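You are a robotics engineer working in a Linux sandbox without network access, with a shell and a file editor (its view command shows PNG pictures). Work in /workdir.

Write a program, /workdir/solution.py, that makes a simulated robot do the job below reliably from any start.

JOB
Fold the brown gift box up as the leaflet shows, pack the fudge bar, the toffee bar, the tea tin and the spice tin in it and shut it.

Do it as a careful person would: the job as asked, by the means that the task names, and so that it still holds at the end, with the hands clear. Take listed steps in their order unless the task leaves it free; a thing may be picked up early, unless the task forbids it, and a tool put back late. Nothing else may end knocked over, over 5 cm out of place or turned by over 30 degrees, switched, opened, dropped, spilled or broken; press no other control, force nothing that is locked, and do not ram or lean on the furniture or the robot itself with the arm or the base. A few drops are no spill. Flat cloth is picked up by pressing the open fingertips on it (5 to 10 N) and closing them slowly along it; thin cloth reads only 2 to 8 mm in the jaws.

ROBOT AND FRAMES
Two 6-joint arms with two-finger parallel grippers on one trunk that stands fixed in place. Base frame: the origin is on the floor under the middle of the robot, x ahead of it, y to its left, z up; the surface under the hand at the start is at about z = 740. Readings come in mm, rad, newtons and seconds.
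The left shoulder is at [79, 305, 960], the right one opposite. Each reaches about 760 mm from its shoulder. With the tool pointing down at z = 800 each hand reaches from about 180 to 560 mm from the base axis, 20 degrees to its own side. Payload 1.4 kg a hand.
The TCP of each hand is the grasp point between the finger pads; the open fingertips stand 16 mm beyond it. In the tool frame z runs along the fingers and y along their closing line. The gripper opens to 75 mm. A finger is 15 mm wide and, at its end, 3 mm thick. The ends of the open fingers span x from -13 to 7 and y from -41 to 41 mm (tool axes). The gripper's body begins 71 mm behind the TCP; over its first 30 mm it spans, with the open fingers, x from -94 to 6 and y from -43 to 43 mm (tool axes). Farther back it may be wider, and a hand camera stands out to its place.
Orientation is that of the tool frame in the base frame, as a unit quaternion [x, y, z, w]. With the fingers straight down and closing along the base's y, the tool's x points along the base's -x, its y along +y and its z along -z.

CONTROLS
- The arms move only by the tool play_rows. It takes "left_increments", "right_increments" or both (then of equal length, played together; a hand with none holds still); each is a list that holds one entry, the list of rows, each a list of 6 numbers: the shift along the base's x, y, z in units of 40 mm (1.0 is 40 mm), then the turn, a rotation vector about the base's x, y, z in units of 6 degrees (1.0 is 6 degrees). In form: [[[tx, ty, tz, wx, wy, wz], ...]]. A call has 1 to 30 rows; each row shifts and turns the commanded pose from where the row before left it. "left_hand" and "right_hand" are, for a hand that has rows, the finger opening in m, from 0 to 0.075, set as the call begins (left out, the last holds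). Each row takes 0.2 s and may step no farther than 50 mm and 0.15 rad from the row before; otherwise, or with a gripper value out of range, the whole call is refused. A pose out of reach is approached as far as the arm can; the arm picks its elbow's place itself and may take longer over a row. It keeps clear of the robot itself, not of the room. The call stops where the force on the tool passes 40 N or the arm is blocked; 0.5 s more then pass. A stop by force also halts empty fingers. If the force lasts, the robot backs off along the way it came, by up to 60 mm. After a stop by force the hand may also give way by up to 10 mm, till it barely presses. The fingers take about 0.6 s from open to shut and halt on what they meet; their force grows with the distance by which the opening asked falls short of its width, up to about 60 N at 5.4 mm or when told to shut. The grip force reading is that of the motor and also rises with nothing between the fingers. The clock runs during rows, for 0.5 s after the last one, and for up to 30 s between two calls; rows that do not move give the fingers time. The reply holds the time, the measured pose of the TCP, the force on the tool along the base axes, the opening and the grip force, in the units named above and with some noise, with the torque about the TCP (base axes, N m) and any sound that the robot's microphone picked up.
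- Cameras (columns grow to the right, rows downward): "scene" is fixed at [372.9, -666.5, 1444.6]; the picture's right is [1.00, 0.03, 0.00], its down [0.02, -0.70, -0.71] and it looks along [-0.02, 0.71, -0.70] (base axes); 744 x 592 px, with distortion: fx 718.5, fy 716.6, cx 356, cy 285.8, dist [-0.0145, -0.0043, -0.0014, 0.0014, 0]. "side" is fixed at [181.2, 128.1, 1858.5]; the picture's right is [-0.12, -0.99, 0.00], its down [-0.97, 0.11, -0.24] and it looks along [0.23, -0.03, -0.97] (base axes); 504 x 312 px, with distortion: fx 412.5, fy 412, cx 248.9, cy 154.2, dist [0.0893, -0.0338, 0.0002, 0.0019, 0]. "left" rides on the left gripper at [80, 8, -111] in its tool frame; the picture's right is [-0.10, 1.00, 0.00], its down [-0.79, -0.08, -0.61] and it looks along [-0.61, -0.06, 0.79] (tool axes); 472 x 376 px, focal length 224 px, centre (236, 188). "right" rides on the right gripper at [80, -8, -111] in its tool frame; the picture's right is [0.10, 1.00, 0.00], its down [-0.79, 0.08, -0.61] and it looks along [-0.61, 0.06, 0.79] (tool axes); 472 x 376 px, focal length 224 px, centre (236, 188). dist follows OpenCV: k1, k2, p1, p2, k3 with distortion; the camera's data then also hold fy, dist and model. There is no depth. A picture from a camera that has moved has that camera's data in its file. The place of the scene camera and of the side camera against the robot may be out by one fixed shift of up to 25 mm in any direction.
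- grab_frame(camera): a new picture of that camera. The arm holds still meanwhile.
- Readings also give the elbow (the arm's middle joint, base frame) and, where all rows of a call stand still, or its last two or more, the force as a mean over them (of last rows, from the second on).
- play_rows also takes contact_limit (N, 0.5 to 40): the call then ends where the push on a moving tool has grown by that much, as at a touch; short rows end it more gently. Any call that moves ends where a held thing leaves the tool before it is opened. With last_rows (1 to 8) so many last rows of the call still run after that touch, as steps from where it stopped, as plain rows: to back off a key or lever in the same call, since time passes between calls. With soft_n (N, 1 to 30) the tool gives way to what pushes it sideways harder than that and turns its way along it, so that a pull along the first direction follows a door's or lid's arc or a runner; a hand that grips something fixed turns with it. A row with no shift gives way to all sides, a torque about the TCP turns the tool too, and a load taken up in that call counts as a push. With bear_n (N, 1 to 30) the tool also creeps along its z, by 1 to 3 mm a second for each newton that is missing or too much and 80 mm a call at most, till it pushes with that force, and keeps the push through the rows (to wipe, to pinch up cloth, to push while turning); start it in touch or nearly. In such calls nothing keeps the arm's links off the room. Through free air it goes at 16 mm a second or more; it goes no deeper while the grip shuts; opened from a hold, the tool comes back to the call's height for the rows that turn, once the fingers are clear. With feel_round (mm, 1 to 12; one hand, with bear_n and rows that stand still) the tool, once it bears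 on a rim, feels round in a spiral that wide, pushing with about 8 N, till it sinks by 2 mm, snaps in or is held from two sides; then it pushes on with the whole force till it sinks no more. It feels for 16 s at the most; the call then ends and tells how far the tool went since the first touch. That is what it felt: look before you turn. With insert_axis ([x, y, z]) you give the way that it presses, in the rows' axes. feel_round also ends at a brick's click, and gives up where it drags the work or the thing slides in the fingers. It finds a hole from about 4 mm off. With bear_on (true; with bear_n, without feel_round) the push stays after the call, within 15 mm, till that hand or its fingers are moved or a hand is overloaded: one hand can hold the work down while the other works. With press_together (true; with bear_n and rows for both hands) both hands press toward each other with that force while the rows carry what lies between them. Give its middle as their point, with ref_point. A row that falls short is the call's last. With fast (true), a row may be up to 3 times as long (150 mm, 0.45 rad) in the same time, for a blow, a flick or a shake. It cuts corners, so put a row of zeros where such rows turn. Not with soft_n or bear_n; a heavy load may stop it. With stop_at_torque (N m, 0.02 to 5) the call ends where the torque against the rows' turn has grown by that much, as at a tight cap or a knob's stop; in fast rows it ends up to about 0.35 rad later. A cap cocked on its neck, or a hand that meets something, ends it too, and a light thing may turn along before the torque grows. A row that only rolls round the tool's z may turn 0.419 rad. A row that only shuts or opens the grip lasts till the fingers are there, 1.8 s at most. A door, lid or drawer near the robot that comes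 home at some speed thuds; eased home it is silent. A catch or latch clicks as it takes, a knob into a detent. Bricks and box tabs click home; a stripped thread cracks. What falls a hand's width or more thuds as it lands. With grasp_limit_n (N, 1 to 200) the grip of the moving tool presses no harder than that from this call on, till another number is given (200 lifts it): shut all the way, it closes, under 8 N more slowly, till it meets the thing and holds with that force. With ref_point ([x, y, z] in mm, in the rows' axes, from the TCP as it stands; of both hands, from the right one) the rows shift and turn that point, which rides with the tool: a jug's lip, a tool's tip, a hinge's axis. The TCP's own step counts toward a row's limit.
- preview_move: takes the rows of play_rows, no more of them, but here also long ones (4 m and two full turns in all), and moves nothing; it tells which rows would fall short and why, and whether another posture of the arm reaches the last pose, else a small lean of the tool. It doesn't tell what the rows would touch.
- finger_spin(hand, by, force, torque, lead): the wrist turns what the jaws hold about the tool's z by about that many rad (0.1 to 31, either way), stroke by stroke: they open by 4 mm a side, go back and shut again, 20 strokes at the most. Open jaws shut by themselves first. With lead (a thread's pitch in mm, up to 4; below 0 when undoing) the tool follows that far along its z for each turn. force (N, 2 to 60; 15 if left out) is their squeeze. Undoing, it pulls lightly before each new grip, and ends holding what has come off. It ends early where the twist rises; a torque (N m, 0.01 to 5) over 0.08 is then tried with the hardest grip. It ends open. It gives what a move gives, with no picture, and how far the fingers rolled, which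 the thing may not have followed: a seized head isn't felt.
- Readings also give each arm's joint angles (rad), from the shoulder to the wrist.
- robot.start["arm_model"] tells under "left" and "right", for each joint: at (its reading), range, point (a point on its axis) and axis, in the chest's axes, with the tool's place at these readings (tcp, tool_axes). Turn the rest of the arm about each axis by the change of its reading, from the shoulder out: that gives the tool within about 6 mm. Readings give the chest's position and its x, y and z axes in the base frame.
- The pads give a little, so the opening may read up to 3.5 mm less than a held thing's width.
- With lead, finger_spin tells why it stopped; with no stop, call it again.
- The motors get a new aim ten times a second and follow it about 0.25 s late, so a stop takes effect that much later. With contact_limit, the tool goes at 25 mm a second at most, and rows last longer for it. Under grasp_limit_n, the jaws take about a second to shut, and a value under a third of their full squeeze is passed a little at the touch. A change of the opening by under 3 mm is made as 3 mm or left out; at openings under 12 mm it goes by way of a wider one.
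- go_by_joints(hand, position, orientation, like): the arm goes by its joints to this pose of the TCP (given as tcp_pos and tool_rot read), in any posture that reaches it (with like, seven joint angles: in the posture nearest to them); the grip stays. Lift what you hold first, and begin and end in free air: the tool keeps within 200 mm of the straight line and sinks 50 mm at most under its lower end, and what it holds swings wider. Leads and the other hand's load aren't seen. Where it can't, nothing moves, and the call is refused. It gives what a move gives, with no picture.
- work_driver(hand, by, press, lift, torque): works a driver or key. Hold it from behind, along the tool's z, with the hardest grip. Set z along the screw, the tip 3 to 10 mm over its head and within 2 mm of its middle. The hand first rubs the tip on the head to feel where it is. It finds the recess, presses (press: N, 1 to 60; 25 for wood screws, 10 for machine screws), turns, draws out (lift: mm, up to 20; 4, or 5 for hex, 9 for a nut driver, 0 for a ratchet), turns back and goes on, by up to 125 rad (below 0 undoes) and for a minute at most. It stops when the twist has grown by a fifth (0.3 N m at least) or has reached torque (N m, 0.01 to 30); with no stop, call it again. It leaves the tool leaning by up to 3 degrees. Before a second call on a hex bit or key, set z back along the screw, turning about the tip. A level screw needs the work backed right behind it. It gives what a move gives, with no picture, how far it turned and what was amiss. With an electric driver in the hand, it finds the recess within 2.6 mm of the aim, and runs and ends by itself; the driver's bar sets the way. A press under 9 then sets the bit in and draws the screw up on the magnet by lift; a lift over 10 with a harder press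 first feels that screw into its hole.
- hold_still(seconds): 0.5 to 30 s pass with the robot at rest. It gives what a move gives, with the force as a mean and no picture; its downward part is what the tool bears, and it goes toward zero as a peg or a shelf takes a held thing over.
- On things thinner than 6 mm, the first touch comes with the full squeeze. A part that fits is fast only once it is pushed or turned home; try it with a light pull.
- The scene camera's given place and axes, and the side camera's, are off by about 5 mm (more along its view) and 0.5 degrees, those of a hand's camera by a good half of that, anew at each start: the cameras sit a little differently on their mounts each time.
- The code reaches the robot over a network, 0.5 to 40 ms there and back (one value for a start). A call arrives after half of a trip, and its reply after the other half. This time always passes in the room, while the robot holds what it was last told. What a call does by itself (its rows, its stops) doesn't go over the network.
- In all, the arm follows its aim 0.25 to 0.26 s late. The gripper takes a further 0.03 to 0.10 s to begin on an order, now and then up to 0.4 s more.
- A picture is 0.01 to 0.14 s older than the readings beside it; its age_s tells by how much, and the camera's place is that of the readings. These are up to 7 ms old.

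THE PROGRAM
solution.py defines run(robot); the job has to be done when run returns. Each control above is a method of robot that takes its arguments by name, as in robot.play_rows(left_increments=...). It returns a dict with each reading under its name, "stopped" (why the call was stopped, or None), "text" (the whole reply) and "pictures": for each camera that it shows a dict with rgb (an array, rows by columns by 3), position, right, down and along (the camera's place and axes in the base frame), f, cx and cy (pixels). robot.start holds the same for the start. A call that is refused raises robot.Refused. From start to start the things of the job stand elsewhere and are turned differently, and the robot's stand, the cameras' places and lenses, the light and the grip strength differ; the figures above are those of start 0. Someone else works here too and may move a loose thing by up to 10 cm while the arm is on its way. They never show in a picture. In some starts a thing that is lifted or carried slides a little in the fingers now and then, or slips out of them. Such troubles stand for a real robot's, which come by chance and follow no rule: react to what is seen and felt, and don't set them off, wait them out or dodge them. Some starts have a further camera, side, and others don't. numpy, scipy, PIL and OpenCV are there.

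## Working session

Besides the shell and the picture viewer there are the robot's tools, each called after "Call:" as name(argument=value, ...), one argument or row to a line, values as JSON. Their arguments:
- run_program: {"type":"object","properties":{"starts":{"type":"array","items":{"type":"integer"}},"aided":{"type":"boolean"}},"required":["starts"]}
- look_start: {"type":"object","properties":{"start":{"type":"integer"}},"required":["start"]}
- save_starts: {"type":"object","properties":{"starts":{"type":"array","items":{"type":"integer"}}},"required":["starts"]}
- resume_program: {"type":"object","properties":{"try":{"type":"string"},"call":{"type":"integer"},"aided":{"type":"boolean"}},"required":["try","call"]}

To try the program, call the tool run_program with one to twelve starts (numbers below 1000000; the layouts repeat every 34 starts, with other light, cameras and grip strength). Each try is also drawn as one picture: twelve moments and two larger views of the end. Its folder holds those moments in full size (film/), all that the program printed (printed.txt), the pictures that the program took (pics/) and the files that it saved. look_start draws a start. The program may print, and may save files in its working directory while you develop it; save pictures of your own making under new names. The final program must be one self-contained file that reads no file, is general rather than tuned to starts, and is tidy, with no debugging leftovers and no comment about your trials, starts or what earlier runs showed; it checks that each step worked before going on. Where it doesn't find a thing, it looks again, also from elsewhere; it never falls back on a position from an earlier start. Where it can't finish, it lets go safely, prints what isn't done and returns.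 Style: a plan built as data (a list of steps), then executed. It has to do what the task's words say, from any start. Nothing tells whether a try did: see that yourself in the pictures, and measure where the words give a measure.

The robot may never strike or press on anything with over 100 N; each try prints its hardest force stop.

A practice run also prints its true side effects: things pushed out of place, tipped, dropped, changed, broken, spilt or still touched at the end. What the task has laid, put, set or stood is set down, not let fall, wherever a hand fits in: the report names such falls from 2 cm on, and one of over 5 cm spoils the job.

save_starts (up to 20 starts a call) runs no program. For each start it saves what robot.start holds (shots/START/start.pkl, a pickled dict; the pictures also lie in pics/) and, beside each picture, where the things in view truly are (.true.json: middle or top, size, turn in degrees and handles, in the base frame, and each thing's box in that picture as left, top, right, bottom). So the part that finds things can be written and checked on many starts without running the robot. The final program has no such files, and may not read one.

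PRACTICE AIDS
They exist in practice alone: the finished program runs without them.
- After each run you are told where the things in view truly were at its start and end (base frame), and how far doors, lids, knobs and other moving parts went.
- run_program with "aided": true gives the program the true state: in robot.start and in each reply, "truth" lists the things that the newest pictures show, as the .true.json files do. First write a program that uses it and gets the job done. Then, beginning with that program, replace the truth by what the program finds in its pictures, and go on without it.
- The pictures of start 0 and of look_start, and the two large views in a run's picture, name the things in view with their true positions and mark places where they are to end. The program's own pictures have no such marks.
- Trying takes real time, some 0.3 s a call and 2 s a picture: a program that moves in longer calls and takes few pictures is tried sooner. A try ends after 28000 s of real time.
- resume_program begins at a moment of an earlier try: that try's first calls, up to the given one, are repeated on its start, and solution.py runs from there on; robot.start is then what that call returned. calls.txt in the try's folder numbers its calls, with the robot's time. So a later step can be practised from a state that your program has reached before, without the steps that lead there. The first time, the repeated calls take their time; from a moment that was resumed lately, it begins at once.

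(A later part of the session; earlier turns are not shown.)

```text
truly, at the end (base frame, mm): brown gift box middle [384.0, 30.0, 741.0], turned -179.0 degrees; fudge bar middle [348.0, 57.0, 754.0], turned 91.0 degrees; brown gift box inside top [384.0, 28.0, 743.0], turned -179.0 degrees; toffee bar middle [420.0, -3.0, 754.0], turned 91.0 degrees; tea tin middle [420.0, 65.0, 754.0], turned -71.0 degrees; spice tin middle [349.0, -12.0, 754.0], turned 86.0 degrees; brown gift box wall top middle [383.0, 106.0, 793.0], turned to 89.7 degrees (shut 90.0, open 0.0); brown gift box right front ear middle [329.0, 105.0, 767.0], turned to 89.6 degrees (shut 90.0, open 0.0); brown gift box front wall middle [383.0, 109.0, 767.0], turned to 89.4 degrees (shut 90.0, open 0.0); brown gift box inner wall middle [383.0, 102.0, 767.0], turned to 89.5 degrees (shut 90.0, open 0.0); brown gift box lid flap middle [383.0, 98.0, 773.0], turned to 87.7 degrees (shut 90.0, open 0.0); brown gift box left front ear middle [438.0, 106.0, 767.0], turned to 89.6 degrees (shut 90.0, open 0.0); brown gift box right back ear middle [329.0, -47.0, 767.0], turned to 89.5 degrees (shut 90.0, open 0.0); brown gift box back wall middle [385.0, -50.0, 767.0], turned to 87.5 degrees (shut 90.0, open 0.0); brown gift box lid middle [384.0, 23.0, 793.0], turned to 91.9 degrees (shut 90.0, open 0.0); brown gift box right lid wing middle [306.0, 25.0, 774.0], turned to 93.6 degrees (shut 90.0, open 0.0)
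truly, parts that move: brown gift box right lid wing turns from 90 (shut) to 0 (open) degrees: 0 at the start, 0 to 172 on the way, 93.6 at the end; brown gift box right back ear turns from 90 (shut) to 0 (open) degrees: 0 at the start, -78.1 to 170.2 on the way, 89.5 at the end; brown gift box lid turns from 90 (shut) to 0 (open) degrees: 0 at the start, -2.3 to 93.5 on the way, 91.9 at the end; brown gift box back wall turns from 90 (shut) to 0 (open) degrees: -0 at the start, -1.8 to 90.5 on the way, 87.5 at the end; brown gift box right front ear turns from 90 (shut) to 0 (open) degrees: -0 at the start, -78.2 to 169.6 on the way, 89.6 at the end; brown gift box right side turns from 90 (shut) to 0 (open) degrees: -0 at the start, -0 to 161 on the way, 90.7 at the end; brown gift box lid flap turns from 90 (shut) to 0 (open) degrees: 0 at the start, 0 to 131.3 on the way, 87.7 at the end; brown gift box left lid wing turns from 90 (shut) to 0 (open) degrees: 0 at the start, 0 to 172 on the way, 93.5 at the end
The box is folded, packed and shut.

start 230: the program ran to its end; ended at 971 s after 655 calls; force stops 1, the hardest at 40 N; side effects: none; picture: runs/073_start230/film.png
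truly, at the start (base frame, mm): brown gift box middle [348.0, -187.0, 741.0], turned 35.0 degrees; fudge bar middle [336.0, 348.0, 751.0], turned -2.0 degrees; brown gift box inside top [347.0, -186.0, 743.0], turned 35.0 degrees; toffee bar middle [555.0, -441.0, 751.0], turned 8.0 degrees; tea tin middle [432.0, 145.0, 751.0], turned 105.0 degrees; spice tin middle [475.0, -520.0, 751.0], turned 162.0 degrees; brown gift box left front ear middle [318.0, -336.0, 741.0], turned to -0.0 degrees (shut 90.0, open 0.0); brown gift box right lid wing middle [310.0, 40.0, 741.0], turned to 0.0 degrees (shut 90.0, open 0.0); brown gift box lid flap middle [176.0, 58.0, 741.0], turned to 0.0 degrees (shut 90.0, open 0.0); brown gift box inner wall middle [441.0, -320.0, 741.0], turned to -0.0 degrees (shut 90.0, open 0.0); brown gift box left side middle [258.0, -250.0, 741.0], turned to 0.0 degrees (shut 90.0, open 0.0); brown gift box wall top middle [424.0, -297.0, 741.0], turned to -0.0 degrees (shut 90.0, open 0.0); brown gift box front wall middle [408.0, -273.0, 741.0], turned to -0.0 degrees (shut 90.0, open 0.0)
truly, at the end (base frame, mm): brown gift box middle [387.0, -27.0, 741.0], turned 0.0 degrees; fudge bar middle [423.0, 6.0, 754.0], turned -91.0 degrees; brown gift box inside top [387.0, -25.0, 743.0], turned 0.0 degrees; toffee bar middle [351.0, -56.0, 754.0], turned 90.0 degrees; tea tin middle [350.0, 13.0, 754.0], turned 48.0 degrees; spice tin middle [421.0, -57.0, 754.0], turned -84.0 degrees; brown gift box wall top middle [387.0, -103.0, 793.0], turned to 90.4 degrees (shut 90.0, open 0.0); brown gift box left front ear middle [332.0, -102.0, 767.0], turned to 89.6 degrees (shut 90.0, open 0.0); brown gift box front wall middle [387.0, -106.0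, 767.0], turned to 89.4 degrees (shut 90.0, open 0.0); brown gift box lid flap middle [387.0, -95.0, 773.0], turned to 87.8 degrees (shut 90.0, open 0.0); brown gift box inner wall middle [387.0, -99.0, 767.0], turned to 88.8 degrees (shut 90.0, open 0.0); brown gift box right front ear middle [442.0, -103.0, 767.0], turned to 89.6 degrees (shut 90.0, open 0.0); brown gift box left back ear middle [333.0, 49.0, 767.0], turned to 89.5 degrees (shut 90.0, open 0.0); brown gift box back wall middle [388.0, 53.0, 767.0], turned to 87.5 degrees (shut 90.0, open 0.0); brown gift box lid middle [387.0, -20.0, 793.0], turned to 91.8 degrees (shut 90.0, open 0.0); brown gift box left lid wing middle [309.0, -23.0, 774.0], turned to 93.1 degrees (shut 90.0, open 0.0)
truly, parts that move: brown gift box left front ear turns from 90 (shut) to 0 (open) degrees: -0 at the start, -78.9 to 169.2 on the way, 89.6 at the end; brown gift box right lid wing turns from 90 (shut) to 0 (open) degrees: 0 at the start, 0 to 172 on the way, 95.2 at the end; brown gift box lid flap turns from 90 (shut) to 0 (open) degrees: 0 at the start, 0 to 134.5 on the way, 87.8 at the end; brown gift box inner wall turns from 90 (shut) to 0 (open) degrees: -0 at the start, -0 to 110.1 on the way, 88.8 at the end; brown gift box left side turns from 90 (shut) to 0 (open) degrees: 0 at the start, 0 to 161.4 on the way, 90.3 at the end; brown gift box wall top turns from 90 (shut) to 0 (open) degrees: -0 at the start, -0 to 97.8 on the way, 90.4 at the end; brown gift box front wall turns from 90 (shut) to 0 (open) degrees: -0 at the start, -0 to 90.5 on the way, 89.4 at the end; brown gift box lid turns from 90 (shut) to 0 (open) degrees: -0 at the start, -1.8 to 93.1 on the way, 91.8 at the end
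find the box: the left hand was held up
find the box: the left hand was held up
find the box: the left hand was held up
The box is folded, packed and shut.

start 231: the program ran to its end; ended at 889 s after 594 calls; force stops 0; side effects: none; picture: runs/073_start231/film.png
truly, at the start (base frame, mm): brown gift box middle [421.0, -4.0, 741.0], turned -18.0 degrees; fudge bar middle [394.0, 432.0, 751.0], turned -156.0 degrees; brown gift box inside top [422.0, -3.0, 743.0], turned -18.0 degrees; toffee bar middle [358.0, -247.0, 751.0], turned -109.0 degrees; tea tin middle [482.0, 534.0, 751.0], turned -177.0 degrees; spice tin middle [613.0, -233.0, 751.0], turned -49.0 degrees; brown gift box left back ear middle [350.0, 129.0, 741.0], turned to 0.0 degrees (shut 90.0, open 0.0); brown gift box left lid wing middle [392.0, 224.0, 741.0], turned to 0.0 degrees (shut 90.0, open 0.0); brown gift box left side middle [317.0, 30.0, 741.0], turned to -0.0 degrees (shut 90.0, open 0.0); brown gift box back wall middle [454.0, 95.0, 741.0], turned to -0.0 degrees (shut 90.0, open 0.0); brown gift box lid middle [485.0, 190.0, 741.0], turned to 0.0 degrees (shut 90.0, open 0.0); brown gift box left front ear middle [284.0, -70.0, 741.0], turned to -0.0 degrees (shut 90.0, open 0.0); brown gift box inner wall middle [371.0, -158.0, 741.0], turned to -0.0 degrees (shut 90.0, open 0.0); brown gift box lid flap middle [515.0, 280.0, 741.0], turned to 0.0 degrees (shut 90.0, open 0.0); brown gift box front wall middle [389.0, -104.0, 741.0], turned to -0.0 degrees (shut 90.0, open 0.0); brown gift box right back ear middle [558.0, 60.0, 741.0], turned to 0.0 degrees (shut 90.0, open 0.0)
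truly, at the end (base frame, mm): brown gift box middle [385.0, -28.0, 741.0], turned 0.0 degrees; fudge bar middle [421.0, 10.0, 754.0], turned 89.0 degrees; brown gift box inside top [385.0, -27.0, 743.0], turned 0.0 degrees; toffee bar middle [347.0, -53.0, 754.0], turned -90.0 degrees; tea tin middle [351.0, 19.0, 754.0], turned 69.0 degrees; spice tin middle [419.0, -57.0, 754.0], turned 30.0 degrees; brown gift box wall top middle [384.0, -104.0, 793.0], turned to 89.2 degrees (shut 90.0, open 0.0); brown gift box left front ear middle [330.0, -104.0, 767.0], turned to 89.6 degrees (shut 90.0, open 0.0); brown gift box front wall middle [384.0, -108.0, 767.0], turned to 89.4 degrees (shut 90.0, open 0.0); brown gift box inner wall middle [384.0, -100.0, 767.0], turned to 90.0 degrees (shut 90.0, open 0.0); brown gift box lid flap middle [384.0, -96.0, 773.0], turned to 87.6 degrees (shut 90.0, open 0.0); brown gift box right front ear middle [439.0, -105.0, 767.0], turned to 89.6 degrees (shut 90.0, open 0.0); brown gift box left back ear middle [330.0, 48.0, 767.0], turned to 89.5 degrees (shut 90.0, open 0.0); brown gift box back wall middle [385.0, 52.0, 767.0], turned to 87.5 degrees (shut 90.0, open 0.0); brown gift box lid middle [385.0, -21.0, 793.0], turned to 92.0 degrees (shut 90.0, open 0.0); brown gift box left lid wing middle [306.0, -24.0, 774.0], turned to 92.9 degrees (shut 90.0, open 0.0)
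truly, parts that move: brown gift box left back ear turns from 90 (shut) to 0 (open) degrees: 0 at the start, -77.9 to 171.9 on the way, 89.5 at the end; brown gift box left lid wing turns from 90 (shut) to 0 (open) degrees: 0 at the start, 0 to 172 on the way, 92.9 at the end; brown gift box left side turns from 90 (shut) to 0 (open) degrees: -0 at the start, -0 to 161 on the way, 90.8 at the end; brown gift box back wall turns from 90 (shut) to 0 (open) degrees: -0 at the start, -1.8 to 90.5 on the way, 87.5 at the end; brown gift box lid turns from 90 (shut) to 0 (open) degrees: 0 at the start, -1.4 to 93 on the way, 92 at the end; brown gift box left front ear turns from 90 (shut) to 0 (open) degrees: -0 at the start, -77.9 to 170.6 on the way, 89.6 at the end; brown gift box inner wall turns from 90 (shut) to 0 (open) degrees: -0 at the start, -0 to 106.5 on the way, 90 at the end; brown gift box lid flap turns from 90 (shut) to 0 (open) degrees: 0 at the start, 0 to 134.1 on the way, 87.6 at the end
The box is folded, packed and shut.

start 232: the program ran to its end; ended at 895 s after 610 calls; force stops 0; side effects: none; picture: runs/073_start232/film.png
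truly, at the start (base frame, mm): brown gift box middle [527.0, -128.0, 741.0], turned -13.0 degrees; fudge bar middle [509.0, 274.0, 751.0], turned -136.0 degrees; brown gift box inside top [527.0, -126.0, 743.0], turned -13.0 degrees; toffee bar middle [545.0, -390.0, 751.0], turned 142.0 degrees; tea tin middle [387.0, 255.0, 751.0], turned 56.0 degrees; spice tin middle [543.0, -512.0, 751.0], turned 59.0 degrees; brown gift box left front ear middle [396.0, -205.0, 741.0], turned to -0.0 degrees (shut 90.0, open 0.0); brown gift box inner wall middle [489.0, -286.0, 741.0], turned to -0.0 degrees (shut 90.0, open 0.0); brown gift box wall top middle [496.0, -258.0, 741.0], turned to -0.0 degrees (shut 90.0, open 0.0); brown gift box front wall middle [503.0, -230.0, 741.0], turned to -0.0 degrees (shut 90.0, open 0.0); brown gift box left lid wing middle [478.0, 97.0, 741.0], turned to 0.0 degrees (shut 90.0, open 0.0); brown gift box left back ear middle [444.0, -1.0, 741.0], turned to 0.0 degrees (shut 90.0, open 0.0); brown gift box left side middle [420.0, -103.0, 741.0], turned to -0.0 degrees (shut 90.0, open 0.0); brown gift box right front ear middle [609.0, -255.0, 741.0], turned to -0.0 degrees (shut 90.0, open 0.0); brown gift box lid middle [574.0, 71.0, 741.0], turned to 0.0 degrees (shut 90.0, open 0.0); brown gift box back wall middle [551.0, -26.0, 741.0], turned to -0.0 degrees (shut 90.0, open 0.0)
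truly, at the end (base frame, mm): brown gift box middle [386.0, -25.0, 741.0], turned 0.0 degrees; fudge bar middle [423.0, 15.0, 754.0], turned 90.0 degrees; brown gift box inside top [386.0, -23.0, 743.0], turned 0.0 degrees; toffee bar middle [349.0, -52.0, 754.0], turned -90.0 degrees; tea tin middle [352.0, 21.0, 754.0], turned -29.0 degrees; brown gift box wall top middle [386.0, -101.0, 793.0], turned to 89.4 degrees (shut 90.0, open 0.0); brown gift box left front ear middle [332.0, -101.0, 767.0], turned to 89.6 degrees (shut 90.0, open 0.0); brown gift box front wall middle [386.0, -104.0, 767.0], turned to 89.4 degrees (shut 90.0, open 0.0); brown gift box lid flap middle [386.0, -92.0, 773.0], turned to 87.8 degrees (shut 90.0, open 0.0); brown gift box inner wall middle [386.0, -97.0, 767.0], turned to 89.8 degrees (shut 90.0, open 0.0); brown gift box right front ear middle [441.0, -101.0, 767.0], turned to 89.6 degrees (shut 90.0, open 0.0); brown gift box left back ear middle [331.0, 51.0, 767.0], turned to 89.5 degrees (shut 90.0, open 0.0); brown gift box back wall middle [387.0, 56.0, 767.0], turned to 87.5 degrees (shut 90.0, open 0.0); brown gift box right back ear middle [442.0, 51.0, 767.0], turned to 89.4 degrees (shut 90.0, open 0.0); brown gift box lid middle [386.0, -18.0, 793.0], turned to 91.8 degrees (shut 90.0, open 0.0); brown gift box left lid wing middle [307.0, -21.0, 774.0], turned to 89.5 degrees (shut 90.0, open 0.0)
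truly, parts that move: brown gift box left front ear turns from 90 (shut) to 0 (open) degrees: -0 at the start, -74.5 to 165.9 on the way, 89.6 at the end; brown gift box inner wall turns from 90 (shut) to 0 (open) degrees: -0 at the start, -0 to 113.6 on the way, 89.8 at the end; brown gift box wall top turns from 90 (shut) to 0 (open) degrees: -0 at the start, -0 to 97.9 on the way, 89.4 at the end; brown gift box front wall turns from 90 (shut) to 0 (open) degrees: -0 at the start, -0 to 90.5 on the way, 89.4 at the end; brown gift box left lid wing turns from 90 (shut) to 0 (open) degrees: 0 at the start, 0 to 172 on the way, 89.5 at the end; brown gift box left back ear turns from 90 (shut) to 0 (open) degrees: 0 at the start, -74.5 to 167.8 on the way, 89.5 at the end; brown gift box left side turns from 90 (shut) to 0 (open) degrees: -0 at the start, -0 to 160 on the way, 90.3 at the end; brown gift box right front ear turns from 90 (shut) to 0 (open) degrees: -0 at the start, -76.9 to 171.9 on the way, 89.6 at the end
start the front wall: the front wall does not stay up
fold the near wing: the near wing does not stay up
The box is folded, packed and shut.

start 233: the program ran to its end; ended at 936 s after 628 calls; force stops 0; side effects: none; picture: runs/073_start233/film.png
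truly, at the start (base frame, mm): brown gift box middle [509.0, 11.0, 741.0], turned -159.0 degrees; fudge bar middle [394.0, 327.0, 751.0], turned 38.0 degrees; brown gift box inside top [509.0, 10.0, 743.0], turned -159.0 degrees; toffee bar middle [450.0, -472.0, 751.0], turned 117.0 degrees; tea tin middle [601.0, 455.0, 751.0], turned -105.0 degrees; spice tin middle [397.0, -260.0, 751.0], turned 107.0 degrees; brown gift box right front ear middle [369.0, 70.0, 741.0], turned to -0.0 degrees (shut 90.0, open 0.0); brown gift box inner wall middle [450.0, 162.0, 741.0], turned to -0.0 degrees (shut 90.0, open 0.0); brown gift box wall top middle [460.0, 136.0, 741.0], turned to -0.0 degrees (shut 90.0, open 0.0); brown gift box front wall middle [471.0, 109.0, 741.0], turned to -0.0 degrees (shut 90.0, open 0.0); brown gift box right side middle [406.0, -28.0, 741.0], turned to -0.0 degrees (shut 90.0, open 0.0); brown gift box left front ear middle [573.0, 149.0, 741.0], turned to -0.0 degrees (shut 90.0, open 0.0); brown gift box right back ear middle [444.0, -126.0, 741.0], turned to 0.0 degrees (shut 90.0, open 0.0); brown gift box right lid wing middle [491.0, -218.0, 741.0], turned to 0.0 degrees (shut 90.0, open 0.0); brown gift box left side middle [611.0, 51.0, 741.0], turned to -0.0 degrees (shut 90.0, open 0.0); brown gift box back wall middle [546.0, -87.0, 741.0], turned to -0.0 degrees (shut 90.0, open 0.0)
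truly, at the end (base frame, mm): brown gift box middle [382.0, 34.0, 741.0], turned -180.0 degrees; brown gift box inside top [382.0, 32.0, 743.0], turned -180.0 degrees; toffee bar middle [418.0, -3.0, 754.0], turned -90.0 degrees; tea tin middle [417.0, 68.0, 754.0], turned 145.0 degrees; spice tin middle [347.0, -7.0, 754.0], turned -160.0 degrees; brown gift box wall top middle [382.0, 110.0, 793.0], turned to 89.5 degrees (shut 90.0, open 0.0); brown gift box right front ear middle [327.0, 109.0, 767.0], turned to 89.6 degrees (shut 90.0, open 0.0); brown gift box front wall middle [382.0, 113.0, 767.0], turned to 89.4 degrees (shut 90.0, open 0.0); brown gift box inner wall middle [382.0, 106.0, 767.0], turned to 89.7 degrees (shut 90.0, open 0.0); brown gift box lid flap middle [382.0, 101.0, 773.0], turned to 87.7 degrees (shut 90.0, open 0.0); brown gift box left front ear middle [437.0, 110.0, 767.0], turned to 89.6 degrees (shut 90.0, open 0.0); brown gift box right back ear middle [327.0, -43.0, 767.0], turned to 89.5 degrees (shut 90.0, open 0.0); brown gift box back wall middle [383.0, -47.0, 767.0], turned to 87.5 degrees (shut 90.0, open 0.0); brown gift box lid middle [382.0, 26.0, 793.0], turned to 91.9 degrees (shut 90.0, open 0.0); brown gift box right lid wing middle [304.0, 30.0, 774.0], turned to 92.7 degrees (shut 90.0, open 0.0); brown gift box right side middle [298.0, 33.0, 767.0], turned to 90.4 degrees (shut 90.0, open 0.0)
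truly, parts that move: brown gift box right front ear turns from 90 (shut) to 0 (open) degrees: -0 at the start, -78.5 to 170.4 on the way, 89.6 at the end; brown gift box inner wall turns from 90 (shut) to 0 (open) degrees: -0 at the start, -0 to 114.7 on the way, 89.7 at the end; brown gift box wall top turns from 90 (shut) to 0 (open) degrees: -0 at the start, -0 to 98 on the way, 89.5 at the end; brown gift box front wall turns from 90 (shut) to 0 (open) degrees: -0 at the start, -0 to 90.5 on the way, 89.4 at the end; brown gift box right side turns from 90 (shut) to 0 (open) degrees: -0 at the start, -0 to 161.2 on the way, 90.4 at the end; brown gift box left front ear turns from 90 (shut) to 0 (open) degrees: -0 at the start, -77.7 to 171.2 on the way, 89.6 at the end; brown gift box right back ear turns from 90 (shut) to 0 (open) degrees: 0 at the start, -78.5 to 168.8 on the way, 89.5 at the end; brown gift box right lid wing turns from 90 (shut) to 0 (open) degrees: 0 at the start, 0 to 172 on the way, 92.7 at the end
pack the tea tin: the left hand was held up
The box is folded, packed and shut.

start 234: the program ran to its end; ended at 888 s after 620 calls; force stops 1, the hardest at 40 N; side effects: none; picture: runs/073_start234/film.png
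truly, at the start (base frame, mm): brown gift box middle [481.0, -158.0, 741.0], turned 25.0 degrees; fudge bar middle [454.0, 221.0, 751.0], turned -146.0 degrees; brown gift box inside top [481.0, -156.0, 743.0], turned 25.0 degrees; toffee bar middle [404.0, -383.0, 751.0], turned 66.0 degrees; tea tin middle [366.0, 258.0, 751.0], turned 105.0 degrees; spice tin middle [684.0, -438.0, 751.0], turned 112.0 degrees; brown gift box left lid wing middle [304.0, -11.0, 741.0], turned to 0.0 degrees (shut 90.0, open 0.0); brown gift box lid flap middle [355.0, 113.0, 741.0], turned to 0.0 degrees (shut 90.0, open 0.0); brown gift box lid middle [395.0, 27.0, 741.0], turned to 0.0 degrees (shut 90.0, open 0.0); brown gift box left side middle [382.0, -204.0, 741.0], turned to -0.0 degrees (shut 90.0, open 0.0); brown gift box left back ear middle [338.0, -109.0, 741.0], turned to 0.0 degrees (shut 90.0, open 0.0); brown gift box left front ear middle [426.0, -299.0, 741.0], turned to -0.0 degrees (shut 90.0, open 0.0); brown gift box back wall middle [437.0, -63.0, 741.0], turned to -0.0 degrees (shut 90.0, open 0.0); brown gift box right lid wing middle [484.0, 72.0, 741.0], turned to 0.0 degrees (shut 90.0, open 0.0); brown gift box front wall middle [526.0, -253.0, 741.0], turned to -0.0 degrees (shut 90.0, open 0.0); brown gift box wall top middle [538.0, -279.0, 741.0], turned to -0.0 degrees (shut 90.0, open 0.0)
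truly, at the end (base frame, mm): brown gift box middle [385.0, -28.0, 741.0], turned 0.0 degrees; fudge bar middle [421.0, 5.0, 754.0], turned 90.0 degrees; brown gift box inside top [385.0, -26.0, 743.0], turned 0.0 degrees; toffee bar middle [349.0, -56.0, 754.0], turned 90.0 degrees; tea tin middle [349.0, 10.0, 754.0], turned 29.0 degrees; spice tin middle [423.0, -58.0, 754.0], turned -142.0 degrees; brown gift box wall top middle [385.0, -104.0, 793.0], turned to 89.6 degrees (shut 90.0, open 0.0); brown gift box left front ear middle [330.0, -103.0, 767.0], turned to 89.6 degrees (shut 90.0, open 0.0); brown gift box front wall middle [385.0, -107.0, 767.0], turned to 89.4 degrees (shut 90.0, open 0.0); brown gift box inner wall middle [385.0, -100.0, 767.0], turned to 89.6 degrees (shut 90.0, open 0.0); brown gift box lid flap middle [385.0, -95.0, 772.0], turned to 87.5 degrees (shut 90.0, open 0.0); brown gift box right front ear middle [440.0, -103.0, 767.0], turned to 89.6 degrees (shut 90.0, open 0.0); brown gift box left back ear middle [330.0, 48.0, 767.0], turned to 89.5 degrees (shut 90.0, open 0.0); brown gift box back wall middle [385.0, 53.0, 767.0], turned to 87.5 degrees (shut 90.0, open 0.0); brown gift box right back ear middle [441.0, 48.0, 767.0], turned to 89.4 degrees (shut 90.0, open 0.0); brown gift box lid middle [385.0, -20.0, 793.0], turned to 92.2 degrees (shut 90.0, open 0.0)
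truly, parts that move: brown gift box left lid wing turns from 90 (shut) to 0 (open) degrees: 0 at the start, 0 to 172 on the way, 91.8 at the end; brown gift box lid flap turns from 90 (shut) to 0 (open) degrees: 0 at the start, 0 to 127.8 on the way, 87.5 at the end; brown gift box lid turns from 90 (shut) to 0 (open) degrees: 0 at the start, -1.9 to 94.1 on the way, 92.2 at the end; brown gift box left side turns from 90 (shut) to 0 (open) degrees: -0 at the start, -0 to 160.9 on the way, 90.6 at the end; brown gift box left back ear turns from 90 (shut) to 0 (open) degrees: 0 at the start, -77.9 to 171.4 on the way, 89.5 at the end; brown gift box left front ear turns from 90 (shut) to 0 (open) degrees: -0 at the start, -77.9 to 169.7 on the way, 89.6 at the end; brown gift box back wall turns from 90 (shut) to 0 (open) degrees: -0 at the start, -1.7 to 90.5 on the way, 87.5 at the end; brown gift box right lid wing turns from 90 (shut) to 0 (open) degrees: 0 at the start, 0 to 172 on the way, 92.4 at the end
The box is folded, packed and shut.

start 235: the program ran to its end; ended at 930 s after 626 calls; force stops 2, the hardest at 40 N; side effects: none; picture: runs/073_start235/film.png
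truly, at the start (base frame, mm): brown gift box middle [443.0, -77.0, 741.0], turned -156.0 degrees; fudge bar middle [290.0, 290.0, 751.0], turned 106.0 degrees; brown gift box inside top [444.0, -79.0, 743.0], turned -156.0 degrees; toffee bar middle [432.0, -444.0, 751.0], turned -179.0 degrees; tea tin middle [267.0, 110.0, 751.0], turned -142.0 degrees; spice tin middle [526.0, -572.0, 751.0], turned -21.0 degrees; brown gift box right front ear middle [300.0, -26.0, 741.0], turned to -0.0 degrees (shut 90.0, open 0.0); brown gift box inner wall middle [377.0, 71.0, 741.0], turned to -0.0 degrees (shut 90.0, open 0.0); brown gift box wall top middle [389.0, 45.0, 741.0], turned to -0.0 degrees (shut 90.0, open 0.0); brown gift box front wall middle [401.0, 18.0, 741.0], turned to -0.0 degrees (shut 90.0, open 0.0); brown gift box right side middle [343.0, -122.0, 741.0], turned to -0.0 degrees (shut 90.0, open 0.0); brown gift box right back ear middle [385.0, -217.0, 741.0], turned to 0.0 degrees (shut 90.0, open 0.0); brown gift box right lid wing middle [436.0, -307.0, 741.0], turned to 0.0 degrees (shut 90.0, open 0.0); brown gift box left front ear middle [501.0, 63.0, 741.0], turned to -0.0 degrees (shut 90.0, open 0.0); brown gift box left side middle [543.0, -33.0, 741.0], turned to -0.0 degrees (shut 90.0, open 0.0); brown gift box back wall middle [485.0, -173.0, 741.0], turned to -0.0 degrees (shut 90.0, open 0.0)
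truly, at the end (base frame, mm): brown gift box middle [382.0, 26.0, 741.0], turned 180.0 degrees; fudge bar middle [343.0, 57.0, 754.0], turned 90.0 degrees; brown gift box inside top [382.0, 25.0, 743.0], turned 180.0 degrees; toffee bar middle [415.0, -3.0, 754.0], turned -91.0 degrees; tea tin middle [418.0, 59.0, 754.0], turned 169.0 degrees; spice tin middle [345.0, -13.0, 754.0], turned 100.0 degrees; brown gift box wall top middle [382.0, 102.0, 793.0], turned to 89.2 degrees (shut 90.0, open 0.0); brown gift box right front ear middle [328.0, 102.0, 767.0], turned to 89.6 degrees (shut 90.0, open 0.0); brown gift box front wall middle [382.0, 106.0, 767.0], turned to 89.4 degrees (shut 90.0, open 0.0); brown gift box lid flap middle [382.0, 94.0, 773.0], turned to 87.8 degrees (shut 90.0, open 0.0); brown gift box inner wall middle [382.0, 99.0, 767.0], turned to 90.0 degrees (shut 90.0, open 0.0); brown gift box left front ear middle [437.0, 102.0, 767.0], turned to 89.6 degrees (shut 90.0, open 0.0); brown gift box right back ear middle [327.0, -49.0, 767.0], turned to 89.5 degrees (shut 90.0, open 0.0); brown gift box back wall middle [382.0, -54.0, 767.0], turned to 87.5 degrees (shut 90.0, open 0.0); brown gift box lid middle [382.0, 19.0, 793.0], turned to 91.8 degrees (shut 90.0, open 0.0); brown gift box left back ear middle [437.0, -50.0, 767.0], turned to 89.5 degrees (shut 90.0, open 0.0)
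truly, parts that move: brown gift box right front ear turns from 90 (shut) to 0 (open) degrees: -0 at the start, -78.4 to 170.8 on the way, 89.6 at the end; brown gift box inner wall turns from 90 (shut) to 0 (open) degrees: -0 at the start, -0 to 113.6 on the way, 90 at the end; brown gift box wall top turns from 90 (shut) to 0 (open) degrees: -0 at the start, -0.1 to 98 on the way, 89.2 at the end; brown gift box front wall turns from 90 (shut) to 0 (open) degrees: -0 at the start, -0 to 90.5 on the way, 89.4 at the end; brown gift box right side turns from 90 (shut) to 0 (open) degrees: -0 at the start, -0 to 161.1 on the way, 90.8 at the end; brown gift box right back ear turns from 90 (shut) to 0 (open) degrees: 0 at the start, -78.4 to 171.9 on the way, 89.5 at the end; brown gift box right lid wing turns from 90 (shut) to 0 (open) degrees: 0 at the start, 0 to 172 on the way, 93.2 at the end; brown gift box left front ear turns from 90 (shut) to 0 (open) degrees: -0 at the start, -78.1 to 165.6 on the way, 89.6 at the end
fold the back wall up: the back wall does not stay up
The box is folded, packed and shut.
```

```bash
cd /workdir && cp solution.py /workdir/solution_073.py && for s in 225 232 233; do echo == $s; ls runs/073_start$s; ls runs/073_start$s/film; ls runs/073_start$s/pics | grep png | tail -14 | tr '\n' ' '; echo; done; cat tools/probe.py
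```

```text
== 225
calls.txt
film
film.png
pics
printed.txt
solution.py
00_0s.png
01_84s.png
02_152s.png
03_264s.png
04_363s.png
05_438s.png
06_537s.png
07_584s.png
08_627s.png
09_702s.png
10_787s.png
11_844s.png
558_right.png 560_right.png 570_right.png 573_left.png 574_scene.png 575_left.png 577_left.png 578_left.png 579_scene.png 586_left.png 587_scene.png 600_left.png 601_left.png 602_scene.png 
== 232
calls.txt
film
film.png
pics
printed.txt
solution.py
00_0s.png
01_86s.png
02_183s.png
03_338s.png
04_414s.png
05_518s.png
06_559s.png
07_604s.png
08_648s.png
09_713s.png
10_835s.png
11_895s.png
591_right.png 593_right.png 602_right.png 604_right.png 605_scene.png 606_right.png 608_right.png 609_right.png 610_scene.png 617_right.png 618_scene.png 631_right.png 632_right.png 633_scene.png 
== 233
calls.txt
film
film.png
pics
printed.txt
solution.py
00_0s.png
01_91s.png
02_185s.png
03_316s.png
04_399s.png
05_497s.png
06_609s.png
07_643s.png
08_699s.png
09_805s.png
10_879s.png
11_936s.png
610_right.png 612_right.png 621_right.png 624_left.png 625_scene.png 626_left.png 628_left.png 629_left.png 630_scene.png 637_left.png 638_scene.png 651_left.png 652_left.png 653_scene.png 
def run(robot):
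    import pickle
    o=[robot.start]+[robot.grab_frame(camera=c) for c in('scene','left','right')]
    pickle.dump(o,open('probe.pkl','wb'))
    open('reply.txt','w').write(robot.start.get('text',''))
```

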